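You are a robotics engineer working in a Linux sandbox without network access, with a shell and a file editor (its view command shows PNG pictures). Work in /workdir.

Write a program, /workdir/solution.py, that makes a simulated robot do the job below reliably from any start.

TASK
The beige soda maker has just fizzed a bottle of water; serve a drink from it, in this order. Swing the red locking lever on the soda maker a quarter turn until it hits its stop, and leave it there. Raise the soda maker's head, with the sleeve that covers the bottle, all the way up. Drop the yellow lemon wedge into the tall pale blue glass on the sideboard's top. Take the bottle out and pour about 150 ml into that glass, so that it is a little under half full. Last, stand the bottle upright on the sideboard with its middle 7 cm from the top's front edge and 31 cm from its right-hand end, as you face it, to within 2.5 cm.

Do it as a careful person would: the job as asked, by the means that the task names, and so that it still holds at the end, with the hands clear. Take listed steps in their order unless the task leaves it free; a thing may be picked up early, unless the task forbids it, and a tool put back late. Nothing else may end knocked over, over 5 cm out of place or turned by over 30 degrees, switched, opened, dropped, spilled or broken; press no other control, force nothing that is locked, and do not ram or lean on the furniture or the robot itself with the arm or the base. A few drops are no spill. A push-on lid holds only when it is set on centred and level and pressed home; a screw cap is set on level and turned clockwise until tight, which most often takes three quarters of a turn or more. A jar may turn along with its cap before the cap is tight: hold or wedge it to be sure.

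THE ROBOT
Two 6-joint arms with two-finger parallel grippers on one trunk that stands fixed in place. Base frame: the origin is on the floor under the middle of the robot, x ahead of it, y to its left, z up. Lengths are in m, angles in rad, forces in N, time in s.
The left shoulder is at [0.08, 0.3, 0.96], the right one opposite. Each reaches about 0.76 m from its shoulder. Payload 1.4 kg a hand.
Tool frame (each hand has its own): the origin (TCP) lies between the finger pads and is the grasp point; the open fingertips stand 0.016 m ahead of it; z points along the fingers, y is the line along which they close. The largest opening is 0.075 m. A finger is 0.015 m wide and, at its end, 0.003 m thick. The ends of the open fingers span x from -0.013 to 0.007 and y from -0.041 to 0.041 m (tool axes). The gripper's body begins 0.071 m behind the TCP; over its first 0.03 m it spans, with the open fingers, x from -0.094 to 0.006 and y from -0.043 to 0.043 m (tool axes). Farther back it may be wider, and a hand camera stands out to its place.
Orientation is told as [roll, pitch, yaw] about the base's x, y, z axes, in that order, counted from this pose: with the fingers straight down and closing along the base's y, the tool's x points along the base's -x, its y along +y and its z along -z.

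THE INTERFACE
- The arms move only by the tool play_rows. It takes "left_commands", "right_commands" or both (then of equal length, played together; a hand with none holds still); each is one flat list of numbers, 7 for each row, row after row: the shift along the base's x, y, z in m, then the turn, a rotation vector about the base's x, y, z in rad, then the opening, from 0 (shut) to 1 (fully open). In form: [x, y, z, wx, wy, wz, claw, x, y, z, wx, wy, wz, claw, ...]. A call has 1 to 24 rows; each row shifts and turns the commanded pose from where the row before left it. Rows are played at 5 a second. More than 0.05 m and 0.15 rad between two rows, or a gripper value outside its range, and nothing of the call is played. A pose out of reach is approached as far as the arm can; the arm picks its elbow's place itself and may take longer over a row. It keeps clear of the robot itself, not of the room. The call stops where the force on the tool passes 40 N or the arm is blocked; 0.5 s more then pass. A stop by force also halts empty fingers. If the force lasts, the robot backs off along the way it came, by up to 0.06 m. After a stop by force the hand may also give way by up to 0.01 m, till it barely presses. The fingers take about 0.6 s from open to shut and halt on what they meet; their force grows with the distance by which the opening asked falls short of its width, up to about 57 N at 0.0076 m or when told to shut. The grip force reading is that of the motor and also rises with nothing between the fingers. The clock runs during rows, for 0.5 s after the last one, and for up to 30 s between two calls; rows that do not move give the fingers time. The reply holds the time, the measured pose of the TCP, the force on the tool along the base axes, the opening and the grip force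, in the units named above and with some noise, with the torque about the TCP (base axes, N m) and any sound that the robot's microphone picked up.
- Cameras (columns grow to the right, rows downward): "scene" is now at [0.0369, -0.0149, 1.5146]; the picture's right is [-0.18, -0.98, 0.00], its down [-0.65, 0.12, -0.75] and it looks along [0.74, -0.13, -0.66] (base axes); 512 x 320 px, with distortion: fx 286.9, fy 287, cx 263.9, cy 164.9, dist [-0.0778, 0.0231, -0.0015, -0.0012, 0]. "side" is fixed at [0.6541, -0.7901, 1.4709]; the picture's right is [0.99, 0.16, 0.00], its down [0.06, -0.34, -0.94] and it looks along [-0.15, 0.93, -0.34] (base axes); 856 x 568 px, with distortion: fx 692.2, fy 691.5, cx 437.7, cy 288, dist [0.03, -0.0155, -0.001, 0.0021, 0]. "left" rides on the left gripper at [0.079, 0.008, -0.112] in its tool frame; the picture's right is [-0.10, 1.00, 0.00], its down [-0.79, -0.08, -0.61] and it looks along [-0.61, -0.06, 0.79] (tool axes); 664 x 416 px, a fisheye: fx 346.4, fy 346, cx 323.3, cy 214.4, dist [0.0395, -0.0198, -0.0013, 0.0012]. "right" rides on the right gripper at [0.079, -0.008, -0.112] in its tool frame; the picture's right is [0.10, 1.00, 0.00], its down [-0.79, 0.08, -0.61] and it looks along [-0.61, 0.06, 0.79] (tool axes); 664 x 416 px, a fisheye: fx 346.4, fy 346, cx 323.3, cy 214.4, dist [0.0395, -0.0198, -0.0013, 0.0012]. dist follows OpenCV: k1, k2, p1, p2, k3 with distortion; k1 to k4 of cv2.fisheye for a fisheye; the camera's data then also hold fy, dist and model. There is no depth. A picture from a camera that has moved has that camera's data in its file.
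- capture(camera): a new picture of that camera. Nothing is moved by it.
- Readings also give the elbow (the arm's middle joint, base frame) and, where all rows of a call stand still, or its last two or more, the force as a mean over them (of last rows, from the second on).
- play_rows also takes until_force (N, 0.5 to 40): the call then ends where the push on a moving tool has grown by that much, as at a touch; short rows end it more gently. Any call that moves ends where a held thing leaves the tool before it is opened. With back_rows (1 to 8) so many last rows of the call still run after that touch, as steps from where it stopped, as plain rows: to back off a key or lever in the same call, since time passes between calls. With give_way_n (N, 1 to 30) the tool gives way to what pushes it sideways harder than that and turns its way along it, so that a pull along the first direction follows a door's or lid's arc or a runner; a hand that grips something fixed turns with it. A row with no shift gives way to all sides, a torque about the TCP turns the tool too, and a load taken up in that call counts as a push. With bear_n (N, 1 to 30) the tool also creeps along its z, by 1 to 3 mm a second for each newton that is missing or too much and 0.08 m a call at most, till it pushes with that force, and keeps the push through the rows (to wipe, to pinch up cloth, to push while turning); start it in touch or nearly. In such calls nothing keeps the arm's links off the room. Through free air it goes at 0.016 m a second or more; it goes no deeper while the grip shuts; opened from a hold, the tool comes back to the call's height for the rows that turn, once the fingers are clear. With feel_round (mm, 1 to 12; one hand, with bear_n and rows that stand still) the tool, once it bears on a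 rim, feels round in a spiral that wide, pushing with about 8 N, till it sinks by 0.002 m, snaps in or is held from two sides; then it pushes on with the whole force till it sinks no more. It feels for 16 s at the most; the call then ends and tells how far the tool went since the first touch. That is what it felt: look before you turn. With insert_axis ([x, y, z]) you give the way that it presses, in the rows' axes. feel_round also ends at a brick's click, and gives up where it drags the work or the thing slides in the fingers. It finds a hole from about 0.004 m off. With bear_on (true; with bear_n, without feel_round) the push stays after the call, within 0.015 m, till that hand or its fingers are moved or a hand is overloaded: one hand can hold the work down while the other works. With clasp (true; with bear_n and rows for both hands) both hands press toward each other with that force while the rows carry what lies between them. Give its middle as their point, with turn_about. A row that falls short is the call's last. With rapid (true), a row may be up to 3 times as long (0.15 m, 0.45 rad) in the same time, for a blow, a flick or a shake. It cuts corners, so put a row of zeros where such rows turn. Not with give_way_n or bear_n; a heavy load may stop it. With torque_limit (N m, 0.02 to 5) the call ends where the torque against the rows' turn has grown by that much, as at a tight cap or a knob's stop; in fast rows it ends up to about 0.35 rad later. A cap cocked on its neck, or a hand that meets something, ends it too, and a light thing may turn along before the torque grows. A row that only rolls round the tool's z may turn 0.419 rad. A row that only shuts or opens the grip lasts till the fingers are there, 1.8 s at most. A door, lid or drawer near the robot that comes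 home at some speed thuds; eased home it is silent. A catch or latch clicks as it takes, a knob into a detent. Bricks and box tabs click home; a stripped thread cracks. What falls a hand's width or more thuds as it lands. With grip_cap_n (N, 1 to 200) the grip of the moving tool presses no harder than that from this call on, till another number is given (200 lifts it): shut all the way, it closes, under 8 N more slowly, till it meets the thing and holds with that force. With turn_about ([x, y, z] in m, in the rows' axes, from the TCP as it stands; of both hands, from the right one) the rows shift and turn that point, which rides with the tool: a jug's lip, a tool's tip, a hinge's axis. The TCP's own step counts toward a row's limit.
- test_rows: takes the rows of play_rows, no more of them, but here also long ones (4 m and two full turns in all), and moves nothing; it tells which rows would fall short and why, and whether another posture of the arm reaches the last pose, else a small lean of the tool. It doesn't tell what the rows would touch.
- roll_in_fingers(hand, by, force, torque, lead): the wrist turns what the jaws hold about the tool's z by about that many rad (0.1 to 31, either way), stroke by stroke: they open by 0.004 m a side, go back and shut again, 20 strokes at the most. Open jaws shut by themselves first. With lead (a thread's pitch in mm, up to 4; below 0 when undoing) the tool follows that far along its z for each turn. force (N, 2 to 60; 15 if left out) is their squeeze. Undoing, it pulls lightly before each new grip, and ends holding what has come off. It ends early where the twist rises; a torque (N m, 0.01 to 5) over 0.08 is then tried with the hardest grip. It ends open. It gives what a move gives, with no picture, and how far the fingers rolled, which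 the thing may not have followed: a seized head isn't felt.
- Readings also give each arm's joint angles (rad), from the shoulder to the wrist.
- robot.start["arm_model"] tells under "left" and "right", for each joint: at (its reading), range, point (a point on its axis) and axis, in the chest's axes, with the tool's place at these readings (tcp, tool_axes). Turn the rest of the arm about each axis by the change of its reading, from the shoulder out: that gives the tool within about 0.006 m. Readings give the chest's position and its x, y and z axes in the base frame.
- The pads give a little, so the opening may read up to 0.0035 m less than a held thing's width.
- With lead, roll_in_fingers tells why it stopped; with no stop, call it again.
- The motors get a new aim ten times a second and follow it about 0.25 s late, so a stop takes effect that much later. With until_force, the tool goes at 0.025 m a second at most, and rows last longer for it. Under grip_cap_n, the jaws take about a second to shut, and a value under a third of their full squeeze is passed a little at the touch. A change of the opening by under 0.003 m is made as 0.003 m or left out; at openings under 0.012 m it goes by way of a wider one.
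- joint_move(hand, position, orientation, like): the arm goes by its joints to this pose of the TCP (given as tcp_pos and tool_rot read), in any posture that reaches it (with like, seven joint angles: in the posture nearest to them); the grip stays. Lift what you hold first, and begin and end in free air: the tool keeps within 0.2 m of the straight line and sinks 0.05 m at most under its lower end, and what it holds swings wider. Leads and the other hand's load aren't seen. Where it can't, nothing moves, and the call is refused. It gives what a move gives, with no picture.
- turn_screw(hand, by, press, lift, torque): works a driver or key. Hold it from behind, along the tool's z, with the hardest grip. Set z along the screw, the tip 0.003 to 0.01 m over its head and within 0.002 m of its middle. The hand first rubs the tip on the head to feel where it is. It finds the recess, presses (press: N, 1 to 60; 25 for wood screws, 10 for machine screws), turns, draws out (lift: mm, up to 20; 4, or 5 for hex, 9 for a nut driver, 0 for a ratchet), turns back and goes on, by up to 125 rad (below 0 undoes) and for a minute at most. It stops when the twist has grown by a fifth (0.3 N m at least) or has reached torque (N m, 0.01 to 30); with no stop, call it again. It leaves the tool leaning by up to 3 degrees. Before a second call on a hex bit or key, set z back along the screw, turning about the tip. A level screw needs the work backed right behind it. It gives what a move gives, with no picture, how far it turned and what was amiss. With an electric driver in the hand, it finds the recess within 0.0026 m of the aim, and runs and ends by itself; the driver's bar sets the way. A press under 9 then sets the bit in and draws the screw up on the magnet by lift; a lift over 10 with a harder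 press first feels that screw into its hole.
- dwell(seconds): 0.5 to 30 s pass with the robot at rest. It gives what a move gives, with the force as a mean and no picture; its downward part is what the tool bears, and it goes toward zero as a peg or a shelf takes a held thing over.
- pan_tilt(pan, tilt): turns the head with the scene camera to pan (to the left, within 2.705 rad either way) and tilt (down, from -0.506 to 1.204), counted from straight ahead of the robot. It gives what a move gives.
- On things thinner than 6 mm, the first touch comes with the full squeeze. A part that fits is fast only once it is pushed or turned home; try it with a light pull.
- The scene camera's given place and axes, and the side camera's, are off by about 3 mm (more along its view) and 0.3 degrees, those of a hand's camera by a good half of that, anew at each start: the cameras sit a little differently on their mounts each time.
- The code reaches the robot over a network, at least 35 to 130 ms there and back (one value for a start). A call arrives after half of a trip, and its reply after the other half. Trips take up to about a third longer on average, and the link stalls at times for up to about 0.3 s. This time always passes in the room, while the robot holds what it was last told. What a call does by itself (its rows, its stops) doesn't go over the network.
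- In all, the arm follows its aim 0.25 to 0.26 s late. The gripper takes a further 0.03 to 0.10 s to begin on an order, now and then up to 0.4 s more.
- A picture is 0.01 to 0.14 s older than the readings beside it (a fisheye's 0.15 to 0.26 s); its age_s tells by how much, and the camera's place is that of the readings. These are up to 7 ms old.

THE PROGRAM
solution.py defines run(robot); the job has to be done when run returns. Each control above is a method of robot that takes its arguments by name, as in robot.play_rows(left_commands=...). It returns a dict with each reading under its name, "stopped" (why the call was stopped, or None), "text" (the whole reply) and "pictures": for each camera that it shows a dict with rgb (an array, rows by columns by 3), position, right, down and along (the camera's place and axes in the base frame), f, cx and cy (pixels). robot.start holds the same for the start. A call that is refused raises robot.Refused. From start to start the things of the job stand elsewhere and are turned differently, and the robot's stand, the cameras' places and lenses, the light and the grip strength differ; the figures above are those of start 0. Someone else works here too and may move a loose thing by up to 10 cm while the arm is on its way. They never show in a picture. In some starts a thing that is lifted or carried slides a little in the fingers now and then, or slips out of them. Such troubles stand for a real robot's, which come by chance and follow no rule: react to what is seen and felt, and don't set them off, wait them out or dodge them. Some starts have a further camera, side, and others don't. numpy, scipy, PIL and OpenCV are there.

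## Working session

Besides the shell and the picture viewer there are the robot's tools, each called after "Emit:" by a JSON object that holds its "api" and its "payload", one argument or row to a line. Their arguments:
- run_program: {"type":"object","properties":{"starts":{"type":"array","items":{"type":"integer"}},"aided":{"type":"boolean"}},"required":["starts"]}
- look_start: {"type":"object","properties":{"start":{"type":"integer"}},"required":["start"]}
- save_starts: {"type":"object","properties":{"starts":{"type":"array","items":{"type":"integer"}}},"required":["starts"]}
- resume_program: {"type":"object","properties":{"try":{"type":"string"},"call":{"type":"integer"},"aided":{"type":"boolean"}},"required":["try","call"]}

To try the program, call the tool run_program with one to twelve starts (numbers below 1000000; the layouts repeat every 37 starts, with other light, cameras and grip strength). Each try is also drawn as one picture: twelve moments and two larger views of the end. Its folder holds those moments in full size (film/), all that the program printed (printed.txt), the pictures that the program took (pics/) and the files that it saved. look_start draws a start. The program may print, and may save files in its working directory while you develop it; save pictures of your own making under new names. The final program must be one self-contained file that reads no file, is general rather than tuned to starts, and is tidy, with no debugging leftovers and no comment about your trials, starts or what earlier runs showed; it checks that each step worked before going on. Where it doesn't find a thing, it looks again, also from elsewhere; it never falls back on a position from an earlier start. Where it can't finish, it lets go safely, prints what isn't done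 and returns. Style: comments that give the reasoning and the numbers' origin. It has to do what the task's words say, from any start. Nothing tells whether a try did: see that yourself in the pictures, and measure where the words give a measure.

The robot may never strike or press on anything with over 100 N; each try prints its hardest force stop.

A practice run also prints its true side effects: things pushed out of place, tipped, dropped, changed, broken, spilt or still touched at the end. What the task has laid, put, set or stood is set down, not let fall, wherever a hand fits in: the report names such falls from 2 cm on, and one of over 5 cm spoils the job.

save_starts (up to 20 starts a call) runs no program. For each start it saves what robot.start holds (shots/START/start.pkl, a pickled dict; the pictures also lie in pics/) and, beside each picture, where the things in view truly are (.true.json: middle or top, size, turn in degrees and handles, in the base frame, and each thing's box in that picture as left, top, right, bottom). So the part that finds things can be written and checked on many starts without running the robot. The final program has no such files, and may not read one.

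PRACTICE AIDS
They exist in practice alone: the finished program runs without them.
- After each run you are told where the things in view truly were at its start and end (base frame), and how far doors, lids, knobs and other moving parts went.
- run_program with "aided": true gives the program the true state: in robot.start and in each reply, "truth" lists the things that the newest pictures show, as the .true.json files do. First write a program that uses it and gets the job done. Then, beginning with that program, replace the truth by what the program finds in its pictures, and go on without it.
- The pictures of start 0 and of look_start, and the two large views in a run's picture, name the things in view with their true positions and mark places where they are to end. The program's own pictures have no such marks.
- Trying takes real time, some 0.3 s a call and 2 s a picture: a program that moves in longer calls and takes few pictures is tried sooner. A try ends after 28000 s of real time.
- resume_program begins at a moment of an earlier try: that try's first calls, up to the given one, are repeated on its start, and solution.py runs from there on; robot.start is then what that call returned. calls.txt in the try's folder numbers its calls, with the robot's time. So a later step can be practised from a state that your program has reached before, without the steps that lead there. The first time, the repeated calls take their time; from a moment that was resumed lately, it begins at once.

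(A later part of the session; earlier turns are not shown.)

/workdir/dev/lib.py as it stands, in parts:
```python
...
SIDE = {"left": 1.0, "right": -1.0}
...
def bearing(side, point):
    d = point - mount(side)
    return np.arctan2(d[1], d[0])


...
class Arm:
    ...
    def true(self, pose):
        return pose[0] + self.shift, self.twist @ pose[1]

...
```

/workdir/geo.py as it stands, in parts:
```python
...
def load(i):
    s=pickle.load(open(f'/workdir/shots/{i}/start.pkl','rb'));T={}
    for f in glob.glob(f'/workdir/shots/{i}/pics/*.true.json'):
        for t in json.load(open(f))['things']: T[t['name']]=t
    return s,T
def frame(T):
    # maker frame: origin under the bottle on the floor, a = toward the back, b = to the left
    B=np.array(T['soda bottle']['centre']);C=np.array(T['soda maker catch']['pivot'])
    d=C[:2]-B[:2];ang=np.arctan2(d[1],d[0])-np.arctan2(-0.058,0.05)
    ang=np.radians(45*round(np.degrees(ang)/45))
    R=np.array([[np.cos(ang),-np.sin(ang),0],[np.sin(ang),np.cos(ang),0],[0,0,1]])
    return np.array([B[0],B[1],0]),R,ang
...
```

Emit:
{"api": "resume_program", "payload": {
  "try": "runs/013_start23",
  "call": 123,
  "aided": true
}}

```text
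start 23: the program ran to its end; ended at 175 s after 26 calls; force stops 0; side effects: none; picture: runs/015_start23/film.png
truly, at the start (base frame, m): soda maker catch middle [0.706, -0.026, 1.176], turned to 0.0 degrees (shut 0.0, open 90.0); soda maker head middle [0.657, 0.027, 1.132], slid to 0.135 (shut 0.0, open 0.138); lemon wedge middle [0.568, 0.121, 0.867], turned -161.0 degrees; tall glass middle [0.622, -0.183, 0.925], turned 136.0 degrees; soda bottle middle [0.656, 0.027, 0.989], turned 180.0 degrees; sideboard top [0.511, 0.76, 0.86], turned -180.0 degrees; filter spigot middle [0.644, 0.287, 1.044], turned to 0.0 degrees (shut 0.0, open 60.0); linen cupboard drawer middle [0.624, 0.1, 0.733], slid to 0.0 (shut 0.0, open 0.304); water filter middle [0.734, 0.287, 0.99], turned -90.0 degrees; dispenser knob middle [0.606, 0.62, 1.026], turned to 0.0 degrees (shut 0.0, open 360.0); filter reservoir middle [0.756, 0.287, 1.145], turned -90.0 degrees; cereal dispenser middle [0.676, 0.62, 1.035], turned -90.0 degrees
truly, at the end (base frame, m): soda maker catch middle [0.699, -0.051, 1.176], turned to 90.0 degrees (shut 0.0, open 90.0); soda maker head middle [0.641, -0.006, 1.267], slid to 0.0002 (shut 0.0, open 0.138); lemon wedge middle [0.568, 0.121, 0.867], turned -161.0 degrees; tall glass middle [0.622, -0.183, 0.925], turned 136.0 degrees; soda bottle middle [0.641, -0.005, 0.989], turned -166.0 degrees; sideboard top [0.511, 0.76, 0.86], turned -180.0 degrees; fizz button middle [0.645, -0.005, 1.294], slid to -0.0 (shut 0.0, open 0.003); soda maker middle [0.684, 0.005, 1.08], turned -76.0 degrees; filter spigot middle [0.644, 0.287, 1.044], turned to 0.0 degrees (shut 0.0, open 60.0); tall glass middle [0.814, -0.018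, 1.565], turned -98.0 degrees
truly, parts that move: soda maker catch turns from 0 (shut) to 90 (open) degrees: 0 at the start, 0 to 90 on the way, 90 at the end; soda maker head slides from 0 (shut) to 138 (open) mm: 135 at the start, 0 to 135 on the way, 0.2 at the end; filter spigot turns from 0 (shut) to 60 (open) degrees: 0 at the start, 0 to 0 on the way, 0 at the end; linen cupboard drawer slides from 0 (shut) to 304 (open) mm: 0 at the start, 0 to 0 on the way, 0 at the end; dispenser knob turns from 0 (shut) to 360 (open) degrees: 0 at the start, 0 to 0 on the way, 0 at the end; fizz button slides from 0 (shut) to 3 (open) mm: -0 at the start, -0 to -0 on the way, -0 at the end
```

```bash
cd /workdir; cat runs/015_start23/log.txt | cut -c1-250; cat runs/015_start23/printed.txt | tail -5
```

```text
[0 132s w0] restored
[2 133s w6] under right at [-0.0705 -0.0001  1.2081] err [ 1.7  1.2 -2.3] [ 0.1  0.3 -0.1] lead [ 3. -0.  7.] F [-2.0, 1.1, -2.6] gap 0.075 0.1 | lever 90.0 head 0.0768
[4 135s w10] trim right at [-0.0715 -0.0002  1.2101] err [ 0.7  1.  -0.3] [-0.3 -0.1 -0. ] lead [-0. -2. 11.] F [4.8, 2.6, 1.5] gap 0.075 0.1 | lever 90.0 head 0.0768
[5 135s w14] fixhead h0 0.68 lift 0.0575 true 0.0582
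[5 135s w14] 17
[6 141s w31]    !! ['heard: click']
[7 141s w33] h0.1_14.2 right at [-0.0795 -0.0039  1.263 ] err [-7.1 -3.  14.8] [ 1.1 -1.4 -0. ] lead [-0. -2. 11.] F [-0.1, -1.1, 1.1] gap 0.075 0.0 | lever 90.0 head 0.0
[8 141s w37] fixhead h 0.61 lift 0.1362 true 0.135
[8 141s w37] [0.652, 0.018, 0.989]
[8 141s w37] 15
[10 147s w54] h0.125_14.2 right at [-0.0745 -0.0033  1.2799] err [-2.1 -2.1  6.7] [ 0.3 -0.3  0.1] lead [-0. -2. 11.] F [-4.9, -2.9, -4.9] gap 0.075 0.1 | lever 90.0 head 0.0
[11 147s w58] fixhead h 0.68 lift 0.1344 true 0.135
[11 147s w58] [0.649, 0.015, 0.989]
[11 147s w58] 13
[13 152s w72] h0.135_14.2 right at [-0.0724 -0.003   1.2857] err [-0.1 -1.8  2.5] [-0.   0.1  0. ] lead [-0. -2. 11.] F [4.7, 3.0, 4.0] gap 0.075 0.0 | lever 90.0 head 0.0
[14 152s w75] fixhead h 0.66 lift 0.1351 true 0.135
[14 152s w75] [0.646, 0.009, 0.989]
[14 152s w75] 14
[16 157s w92] h0.135_15.5 right at [-0.0736 -0.0038  1.2917] err [-1.2 -2.6  8.5] [ 0.4 -0.8  0.3] lead [-0. -2. 11.] F [4.1, 1.6, 3.3] gap 0.075 0.0 | lever 90.0 head 0.0001
[17 157s w96] fixhead h 0.63 lift 0.1332 true 0.1349
[17 157s w96] [0.644, 0.001, 0.989]
[17 157s w96] 12
[19 162s w129] h0.135_17 right at [-0.074  -0.0047  1.2913] err [-1.6 -3.5  8.1] [ 0.4 -0.6 -0. ] lead [-0. -2. 11.] F [2.8, 2.0, 4.3] gap 0.075 0.1 | lever 90.0 head 0.0002
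[20 162s w132] fixhead h 0.62 lift 0.1328 true 0.1348
[20 162s w132] [0.641, -0.005, 0.989]
[21 166s w149] back right at [-0.1104 -0.0135  1.2812] err [ 0.5 -1.9  1. ] [-0.3 -0.1 -0.3] lead [-0. -2. 11.] F [2.3, 2.0, 0.6] gap 0.075 0.0 | lever 90.0 head 0.0002
[22 167s w160] back2 right at [-0.1688 -0.0267  1.281 ] err [-0.   0.5  0.8] [-0.4 -0.1  0.1] lead [-0. -2. 11.] F [3.3, 1.1, 2.7] gap 0.075 0.0 | lever 90.0 head 0.0002
[23 167s w163] fixhead out 0.71 lift 0.1331 true 0.1348
[25 175s w199] end right at [-0.1725 -0.0085  1.2807] err [-0.   0.5  0.8] [-0.4 -0.1  0.1] lead [-0. -2. 11.] F [3.3, 1.1, 2.7] gap 0.075 0.0 | lever 90.0 head 0.0002
```

```bash
cd /workdir; python3 - <<'E'
import sys;sys.path[:0]=['dev']
from geo import *
from lib import *
print('i yaw | maker | lever L R | lemon L R relyaw L R | glass L R (a,b) | bottle L R | lemon ab')
for i in range(37):
    s,T=load(i);O,M,yaw=frame(T)
    Tg=[t for f in glob.glob(f'shots/{i}/pics/*.true.json') for t in json.load(open(f))['things'] if t['name']=='tall glass' and t['centre'][2]<1.2]
    d=lambda p:' '.join(f"{np.hypot(*(np.array(p[:2])-[0.08,y])):.2f}" for y in (0.3,-0.3))
    l=T.get('lemon wedge');g=Tg[0] if Tg else None
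    ry=lambda:' '.join(f"{(l['yaw']-np.degrees(bearing(k,np.array(l['centre'])))+90)%180-90:4.0f}" for k in SIDE)
    print(f"{i:2d} {np.degrees(yaw):3.0f} | {O[0]:.2f} {O[1]:5.2f} |",d(T['soda maker catch']['pivot']),'|',l and d(l['centre'])+' '+ry(),'|',g and d(g['centre']),g and ((np.array(g['centre'])-O)@M)[:2].round(2),'|',d(O),'|',l and ((np.array(l['centre'])-O)@M)[:2].round(2))
print(l)
E
```

```text
i yaw | maker | lever L R | lemon L R relyaw L R | glass L R (a,b) | bottle L R | lemon ab
 0   0 | 0.66  0.12 | 0.67 0.72 | 0.43 0.64   18  -45 | 0.73 0.67 [ 0.05 -0.2 ] | 0.60 0.71 | [-0.16  0.06]
 1 -45 | 0.64  0.03 | 0.65 0.61 | 0.57 0.80   24  -23 | 0.44 0.52 [-0.15 -0.11] | 0.62 0.65 | [-0.17  0.18]
 2   0 | 0.66  0.14 | 0.66 0.73 | 0.45 0.81   13  -33 | 0.58 0.52 [-0.11 -0.19] | 0.60 0.72 | [-0.13  0.23]
 3   0 | 0.66  0.14 | 0.66 0.73 | 0.44 0.82   12  -33 | 0.60 0.50 [-0.12 -0.23] | 0.60 0.72 | [-0.15  0.27]
 4   0 | 0.66  0.02 | 0.71 0.68 | 0.42 0.61    9  -57 | 0.65 0.55 [-0.06 -0.13] | 0.64 0.66 | [-0.18  0.14]
 5   0 | 0.66  0.06 | 0.69 0.69 | 0.50 0.60  -68   48 | 0.62 0.51 [-0.11 -0.16] | 0.62 0.68 | [-0.13  0.03]
 6   0 | 0.66  0.08 | 0.68 0.70 | 0.39 0.67   67    7 | 0.72 0.63 [ 0.02 -0.18] | 0.62 0.69 | [-0.19  0.17]
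 7 -45 | 0.64 -0.01 | 0.67 0.60 | 0.55 0.71   13  -41 | 0.65 0.45 [ 0.04 -0.22] | 0.64 0.63 | [-0.14  0.11]
 8 -45 | 0.67 -0.01 | 0.70 0.62 | 0.64 0.77  -32  -80 | 0.71 0.56 [ 0.07 -0.14] | 0.67 0.66 | [-0.09  0.13]
 9   0 | 0.66  0.14 | 0.66 0.73 | 0.42 0.79   85   38 | 0.64 0.60 [-0.04 -0.18] | 0.60 0.72 | [-0.17  0.24]
10 -45 | 0.72 -0.20 | 0.86 0.64 | 0.68 0.74  -35  -84 | 0.66 0.33 [-0.17 -0.27] | 0.81 0.65 | [-0.2   0.19]
11   0 | 0.69  0.12 | 0.70 0.75 | 0.41 0.65  -32   86 | 0.72 0.59 [-0.04 -0.26] | 0.64 0.74 | [-0.21  0.09]
12 -45 | 0.69 -0.03 | 0.73 0.64 | 0.61 0.78  -65   67 | 0.71 0.53 [ 0.04 -0.18] | 0.69 0.67 | [-0.17  0.15]
13   0 | 0.71  0.17 | 0.70 0.79 | 0.45 0.79   67   18 | 0.57 0.53 [-0.17 -0.21] | 0.64 0.78 | [-0.17  0.17]
14   0 | 0.71 -0.07 | 0.80 0.70 | 0.59 0.57   35  -25 | 0.77 0.60 [-0.04 -0.13] | 0.72 0.67 | [-0.13  0.04]
15   0 | 0.66  0.09 | 0.68 0.71 | 0.47 0.67   35  -24 | 0.72 0.61 [ 0.01 -0.2 ] | 0.61 0.69 | [-0.12  0.1 ]
16   0 | 0.66  0.03 | 0.71 0.68 | 0.46 0.69  -39   84 | 0.72 0.57 [-0.02 -0.2 ] | 0.64 0.66 | [-0.12  0.19]
17   0 | 0.66 -0.02 | 0.73 0.66 | 0.47 0.64   -8  -70 | 0.79 0.60 [ 0.02 -0.2 ] | 0.66 0.64 | [-0.13  0.18]
18   0 | 0.66  0.15 | 0.66 0.74 | 0.45 0.62   22  -41 | 0.59 0.46 [-0.16 -0.27] | 0.60 0.73 | [-0.15  0.  ]
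19   0 | 0.66  0.12 | 0.67 0.72 | 0.49 0.72  -84   42 | 0.63 0.54 [-0.08 -0.21] | 0.60 0.71 | [-0.09  0.12]
20 -45 | 0.59 -0.49 | 1.00 0.57 | 0.84 0.55    3  -41 | 0.96 0.47 [-0.03 -0.15] | 0.94 0.54 | [-0.08  0.13]
21 -45 | 0.67 -0.00 | 0.70 0.62 | 0.64 0.77  -32  -80 | 0.46 0.47 [-0.18 -0.15] | 0.66 0.66 | [-0.09  0.13]
22   0 | 0.66  0.01 | 0.72 0.67 | 0.48 0.74   12  -40 | 0.58 0.48 [-0.15 -0.1 ] | 0.65 0.65 | [-0.1   0.25]
23   0 | 0.66  0.03 | 0.71 0.68 | 0.52 0.64   38  -21 | 0.73 0.55 [-0.03 -0.21] | 0.64 0.66 | [-0.09  0.09]
24 -45 | 0.63  0.04 | 0.64 0.60 | 0.48 0.69   84   26 | 0.51 0.51 [-0.07 -0.12] | 0.61 0.64 | [-0.17  0.06]
25 -45 | 0.66 -0.14 | 0.77 0.58 | 0.58 0.70   37  -16 | 0.60 0.29 [-0.15 -0.28] | 0.73 0.60 | [-0.2   0.17]
26   0 | 0.66  0.15 | 0.66 0.74 | 0.46 0.79   76   28 | 0.75 0.68 [ 0.07 -0.23] | 0.60 0.73 | [-0.12  0.2 ]
27   0 | 0.71  0.17 | 0.70 0.79 | 0.45 0.67  -79   41 | 0.58 0.54 [-0.15 -0.21] | 0.64 0.78 | [-0.19  0.03]
28   0 | 0.66  0.10 | 0.68 0.71 | 0.51 0.66  -69   53 | 0.68 0.59 [-0.03 -0.2 ] | 0.61 0.70 | [-0.09  0.04]
29   0 | 0.66  0.09 | 0.68 0.71 | 0.43 0.76  -39   90 | 0.65 0.53 [-0.08 -0.2 ] | 0.61 0.69 | [-0.14  0.24]
30   0 | 0.66 -0.01 | 0.73 0.67 | 0.44 0.65   73   12 | 0.65 0.44 [-0.15 -0.18] | 0.65 0.65 | [-0.15  0.2 ]
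31   0 | 0.66  0.11 | 0.67 0.72 | 0.45 0.61   33  -31 | 0.55 0.45 [-0.18 -0.19] | 0.61 0.71 | [-0.16  0.04]
32   0 | 0.66  0.06 | 0.69 0.70 | 0.47 0.61   48  -16 | 0.75 0.50 [-0.08 -0.33] | 0.62 0.68 | [-0.14  0.06]
33 -45 | 0.67 -0.01 | 0.70 0.63 | 0.64 0.77  -32  -80 | 0.55 0.43 [-0.09 -0.21] | 0.67 0.66 | [-0.09  0.13]
34 -45 | 0.66  0.00 | 0.68 0.62 | 0.63 0.77  -32  -81 | 0.50 0.44 [-0.12 -0.19] | 0.65 0.65 | [-0.09  0.13]
35 -45 | 0.68 -0.01 | 0.71 0.63 | 0.52 0.70  -70   55 | 0.50 0.43 [-0.14 -0.2 ] | 0.67 0.66 | [-0.2   0.07]
36   0 | 0.66  0.17 | 0.65 0.75 | 0.47 0.81  -67   67 | 0.54 0.48 [-0.16 -0.22] | 0.59 0.74 | [-0.12  0.2 ]
{'name': 'lemon wedge', 'centre': [0.541, 0.371, 0.867], 'size': [0.044, 0.014, 0.014], 'yaw': 121.0, 'tilt': 0, 'foot_top_z': [0.86, 0.874]}
```

```bash
cd /workdir; ls; ls src dev runs; cat build.sh; wc -l src/*.py dev/*.py
```

```text
__pycache__
build.sh
dev
geo.py
mont.py
pics
runs
shots
solution.py
src
start0
tab.py
v
dev:
__pycache__
calib.py
devlib.py
e1.py
e_both.py
exp_common.py
fit.py
fric.py
kin.py
lever_search.py
lib.py
model.py
rec.py
shape.json
shape1.json
show.py
t1.py
t2.py

runs:
003_start0
004_start0
005_start23
006_start23
007_start23
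008_start23
009_start23
010_start23
011_start23
012_start23
013_start23
014_start0
014_start23
015_start23

src:
10_geom.py
20_vision.py
25_things.py
30_arm.py
#!/bin/bash
# build.sh exp.py : library + experiment ; build.sh : the final program
cd /workdir
if [ -n "$1" ]; then cat $(ls src/[0-8]*.py) "$1" > solution.py; else cat src/*.py > solution.py; fi
cat $(ls src/[0-8]*.py) > dev/lib.py
python3 -m py_compile solution.py && echo built
  247 src/10_geom.py
  254 src/20_vision.py
   71 src/25_things.py
  157 src/30_arm.py
   47 dev/calib.py
   38 dev/devlib.py
   12 dev/e1.py
   29 dev/e_both.py
   43 dev/exp_common.py
  124 dev/fit.py
   24 dev/fric.py
   40 dev/kin.py
   41 dev/lever_search.py
  729 dev/lib.py
   39 dev/model.py
   38 dev/rec.py
   16 dev/show.py
   10 dev/t1.py
   15 dev/t2.py
 1974 total
```

```bash
cd /workdir; cat src/00*.py 2>/dev/null; cat src/10_geom.py
```

```text
import itertools

import cv2
import numpy as np
from scipy.ndimage import maximum_filter
from scipy.spatial import ConvexHull
from scipy.spatial.transform import Rotation


class Trouble(Exception):
    """A step that can't be done or didn't work."""


# ---------------------------------------------------------------- small geometry

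UP = np.array([0.0, 0.0, 1.0])
deg = np.radians


def unit(v):
    return v / (np.linalg.norm(v, axis=-1, keepdims=True) + 1e-12)


def turn(v):
    return Rotation.from_rotvec(v).as_matrix()


def turn_of(R):
    return Rotation.from_matrix(R).as_rotvec()


def about(axis, angle):
    """Rotation about the x (0), y (1) or z (2) axis; the angle may be an array."""
    c, s = np.cos(angle), np.sin(angle)
    R = np.zeros(np.shape(angle) + (3, 3))
    i, j = (axis + 1) % 3, (axis + 2) % 3
    R[..., axis, axis], R[..., i, i], R[..., j, j], R[..., j, i], R[..., i, j] = 1, c, c, s, -s
    return R


def heading(angle):
    return np.array([np.cos(angle), np.sin(angle), 0.0])


def wrap(angle):
    return (angle + np.pi) % (2 * np.pi) - np.pi


FINGERS_DOWN = np.diag([-1.0, 1.0, -1.0])


def aim(yaw, pitch, roll=0.0):
    """Tool axes with the fingers along yaw, pitch above level; at roll 0 the camera hangs below."""
    return about(2, yaw) @ about(1, -np.pi / 2 - pitch) @ FINGERS_DOWN @ about(2, roll)


def between(a, b, step=0.01, angle=0.06):
    """Poses (place, axes) on the straight way from a to b, without a."""
    d, w = b[0] - a[0], turn_of(b[1] @ a[1].T)
    n = max(1, int(np.ceil(max(np.linalg.norm(d) / step, np.linalg.norm(w) / angle))))
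    return [(a[0] + d * k / n, turn(w * k / n) @ a[1]) for k in range(1, n + 1)]


def along(poses, step=0.01, angle=0.06):
    return poses[:1] + [p for a, b in zip(poses, poses[1:]) for p in between(a, b, step, angle)]


# ---------------------------------------------------------------- the arms' kinematics and shape
# Lengths and ranges are those of robot.start["arm_model"], without its idle third joint.

SIDE = {"left": 1.0, "right": -1.0}
UPPER_ARM, FOREARM, FOREARM_KINK, WRIST = 0.264, 0.2522, 0.240, 0.0741
WRIST_TO_TCP = np.array([0.0441, 0.0, 0.1662])
JOINT_LOW = np.array([-2.583, -1.536, 0.035, -1.536, 0.035, -2.059])
JOINT_HIGH = np.array([3.019, 2.059, 3.054, 1.536, 3.107, 2.059])
FULL_GAP = 0.075


def mount(side):
    return np.array([0.06, 0.3 * SIDE[side], 0.96])


def bearing(side, point):
    d = point - mount(side)
    return np.arctan2(d[1], d[0])


def joints_for(side, poses):
    """Joint angles (elbow up) for each pose, and the spare reach in m (below 0: out of reach)."""
    s = SIDE[side]
    P, R = np.array([p[0] for p in poses]), np.array([p[1] for p in poses])
    W = P - R @ WRIST_TO_TCP - mount(side)
    swing = np.arctan2(W[:, 1], W[:, 0])
    R = about(2, -swing) @ R
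    x, z = R[:, :, 0], R[:, :, 2]
    tip = (np.arctan2(z[:, 0], z[:, 2]) + np.pi / 2) % (2 * np.pi) - np.pi / 2
    r, h = np.hypot(W[:, 0], W[:, 1]) - 0.02 - WRIST * np.sin(tip), W[:, 2] - WRIST * np.cos(tip)
    span = np.hypot(r, h)
    bend = np.arccos(np.clip((span ** 2 - UPPER_ARM ** 2 - FOREARM ** 2) / (2 * UPPER_ARM * FOREARM), -1, 1))
    lean = np.arctan2(r, h) - np.arctan2(FOREARM * np.sin(bend), UPPER_ARM + FOREARM * np.cos(bend))
    x0 = np.stack([np.cos(tip), 0 * tip, -np.sin(tip)], 1)
    roll = np.arctan2((x * np.cross(z, x0)).sum(1), (x * x0).sum(1))
    Q = np.stack([-s * swing, lean, bend + FOREARM_KINK, tip - lean - bend - FOREARM_KINK,
                  np.pi / 2 + s * np.arcsin(np.clip(z[:, 1], -1, 1)), -s * roll], 1)
    # A radian short of a joint's end counts like 0.1 m of reach.
    spare = np.minimum(UPPER_ARM + FOREARM - span, 0.1 * np.minimum(Q - JOINT_LOW, JOINT_HIGH - Q).min(1))
    return Q, spare


def links_at(side, Q):
    """The TCP's places and axes for rows of joint angles, and balls that fill the arm up to the wrist."""
    s, Q = SIDE[side], np.atleast_2d(Q)
    swing = about(2, -s * Q[:, 0])

    def ray_at(angle):
        return (swing @ np.stack([np.sin(angle), 0 * angle, np.cos(angle)], 1)[..., None])[..., 0]

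    tip = Q[:, 1] + Q[:, 2] + Q[:, 3]
    shoulder = mount(side) + 0.02 * swing[:, :, 0]
    elbow = shoulder + UPPER_ARM * ray_at(Q[:, 1])
    knuckle = elbow + FOREARM * ray_at(Q[:, 1] + Q[:, 2] - FOREARM_KINK)
    wrist = knuckle + WRIST * ray_at(tip)
    R = swing @ about(1, tip) @ about(0, -s * (Q[:, 4] - np.pi / 2)) @ about(2, -s * Q[:, 5])
    heel, outward = elbow + 0.06 * ray_at(Q[:, 1] + Q[:, 2] - np.pi / 2), ray_at(tip - np.pi / 2)
    balls = [shoulder + (elbow - shoulder) * t for t in (0.35, 0.55, 0.75, 1.0)]
    balls += [heel + (knuckle - heel) * t for t in np.linspace(0, 1, 7)]
    balls += [(knuckle + wrist) / 2, wrist + 0.045 * outward, wrist + 0.07 * outward]
    return wrist + R @ WRIST_TO_TCP, R, np.stack(balls, 1)


# Radii of those balls, measured in pictures: upper arm, elbow, forearm, wrist and its motor.
LINK_RADII = np.array([0.04] * 3 + [0.055] + [0.04] * 7 + [0.038, 0.04, 0.04])
# Sections of a finger, measured likewise: z, x from, x to, thickness. It is a tapering plate.
FINGER = np.array([[0.016, -0.009, 0.006, 0.003], [-0.012, -0.028, 0.008, 0.007],
                   [-0.055, -0.060, 0.011, 0.024], [-0.080, -0.075, 0.011, 0.024]])


def finger_points(gap, sign, depths=FINGER[:, 0], across=2):
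    cut = [[np.interp(-z, -FINGER[:, 0], FINGER[:, k]) for k in (1, 2, 3)] for z in depths]
    return np.array([[x, sign * y, z] for z, (x0, x1, thick) in zip(depths, cut)
                     for x in np.linspace(x0, x1, across) for y in (gap / 2, gap / 2 + thick)])


def hand_balls(side, gap):
    """Balls (x, y, z, radius in the tool frame) that fill a hand: fingers, body, motor and camera."""
    depths = [0.016, 0.004, -0.012, -0.026, -0.04, -0.055, -0.07]
    balls = [[*p, 0.001] for sign in (1, -1) for p in finger_points(gap, sign, depths, 3)]
    balls += [[x, y, -0.086, 0.016] for x in (-0.079, -0.056, -0.032, -0.009) for y in (-0.028, 0, 0.028)]
    balls += [[-0.044, 0, z, 0.036] for z in (-0.115, -0.145, -0.175)]
    balls += [[x, 0.005 * SIDE[side], -0.122, 0.009] for x in (0.0, 0.017, 0.034, 0.051, 0.068)]
    return np.array(balls + [[0.086, 0.008 * SIDE[side], -0.12, 0.021]])


# ---------------------------------------------------------------- what is in the way

def block(middle, yaw, half_a, half_b, low, high, corner=0.0):
    """An upright box with rounded upright edges, as a row of numbers."""
    return [middle[0], middle[1], yaw, half_a, half_b, low, high, corner]


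def post(middle, radius, low, high):
    return block(middle, 0.0, radius, radius, low, high, radius)


def distance_to(blocks, P):
    """Signed distance from each point to the nearest block."""
    x, y, yaw, half_a, half_b, low, high, corner = np.asarray(blocks).T
    dx, dy = P[..., 0, None] - x, P[..., 1, None] - y
    a = np.abs(dx * np.cos(yaw) + dy * np.sin(yaw)) - half_a + corner
    b = np.abs(dy * np.cos(yaw) - dx * np.sin(yaw)) - half_b + corner
    flat = np.hypot(np.maximum(a, 0), np.maximum(b, 0)) + np.minimum(np.maximum(a, b), 0) - corner
    tall = np.maximum(low - P[..., 2, None], P[..., 2, None] - high)
    return (np.hypot(np.maximum(flat, 0), np.maximum(tall, 0)) + np.minimum(np.maximum(flat, tall), 0)).min(-1)


def clearance(side, Q, balls, blocks):
    """For each row of joint angles, the least gap between the blocks and the arm with these tool balls."""
    P, R, links = links_at(side, Q)
    tool = P[:, None] + balls[:, :3] @ R.transpose(0, 2, 1)
    return np.minimum((distance_to(blocks, tool) - balls[:, 3]).min(1),
                      (distance_to(blocks, links) - LINK_RADII).min(1))


JOINT_WEIGHT = np.array([0.6, 0.55, 0.45, 0.25, 0.2, 0.13])  # m that the hand sweeps per radian


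def joint_line(a, b, step=0.015):
    return np.linspace(a, b, 2 + int(np.abs((b - a) * JOINT_WEIGHT).sum() / step))


def find_way(start, goal, room, wanted):
    """Corners of a way through joint space on which room(Q) stays at wanted, or None (RRT-Connect).

    Near an end that has less room than that, the way only has to gain room as it leaves."""
    ends = [(q, room(q[None])[0] - 0.004) for q in (start, goal)]

    def free_steps(a, b):
        Q = joint_line(a, b)
        need = np.min([np.full(len(Q), wanted)] + [had + 0.06 * np.abs((Q - q) * JOINT_WEIGHT).sum(1)
                                                   for q, had in ends], 0)
        bad = np.nonzero(room(Q) < need)[0]
        return Q, len(Q) if not len(bad) else bad[0]

    def is_free(a, b):
        Q, n = free_steps(a, b)
        return n == len(Q)

    if is_free(start, goal):
        return [start, goal]
    rng = np.random.default_rng(0)
    trees, way = [[(start, -1)], [(goal, -1)]], None
    for k in range(1200):
        target = start + (goal - start) * rng.random() + rng.normal(size=6) * [0.3, 0.6, 0.6, 0.6, 0.4, 0.4]
        target = np.clip(target, JOINT_LOW + 0.08, JOINT_HIGH - 0.08)
        target[2] = max(target[2], FOREARM_KINK + 0.2)
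        reached = []
        for tree in (trees[k % 2], trees[1 - k % 2]):
            near = int(np.argmin([np.abs((q - target) * JOINT_WEIGHT).sum() for q, _ in tree]))
            Q, n = free_steps(tree[near][0], target)
            if n < len(Q) and n < 4:
                break
            reached.append(n == len(Q))
            target = Q[n - 1 if n == len(Q) else n - 2]
            tree.append((target, near))
        if len(reached) == 2 and reached[1]:
            halves = []
            for tree in trees:
                chain, i = [], len(tree) - 1
                while i >= 0:
                    chain.append(tree[i][0])
                    i = tree[i][1]
                halves.append(chain)
            way = halves[0][::-1] + halves[1][1:]
            break
    if way is None:
        return None
    Q = np.concatenate([joint_line(a, b, 0.03) for a, b in zip(way, way[1:])])
    for _ in range(2):  # cut the corners, from either end in turn
        way, i = [Q[0]], 0
        while i < len(Q) - 1:
            i = next((j for j in range(len(Q) - 1, i + 1, -2) if is_free(Q[i], Q[j])), i + 1)
            way.append(Q[i])
        way = way[::-1]
        Q = np.concatenate([joint_line(a, b, 0.03) for a, b in zip(way, way[1:])])
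    return way
```

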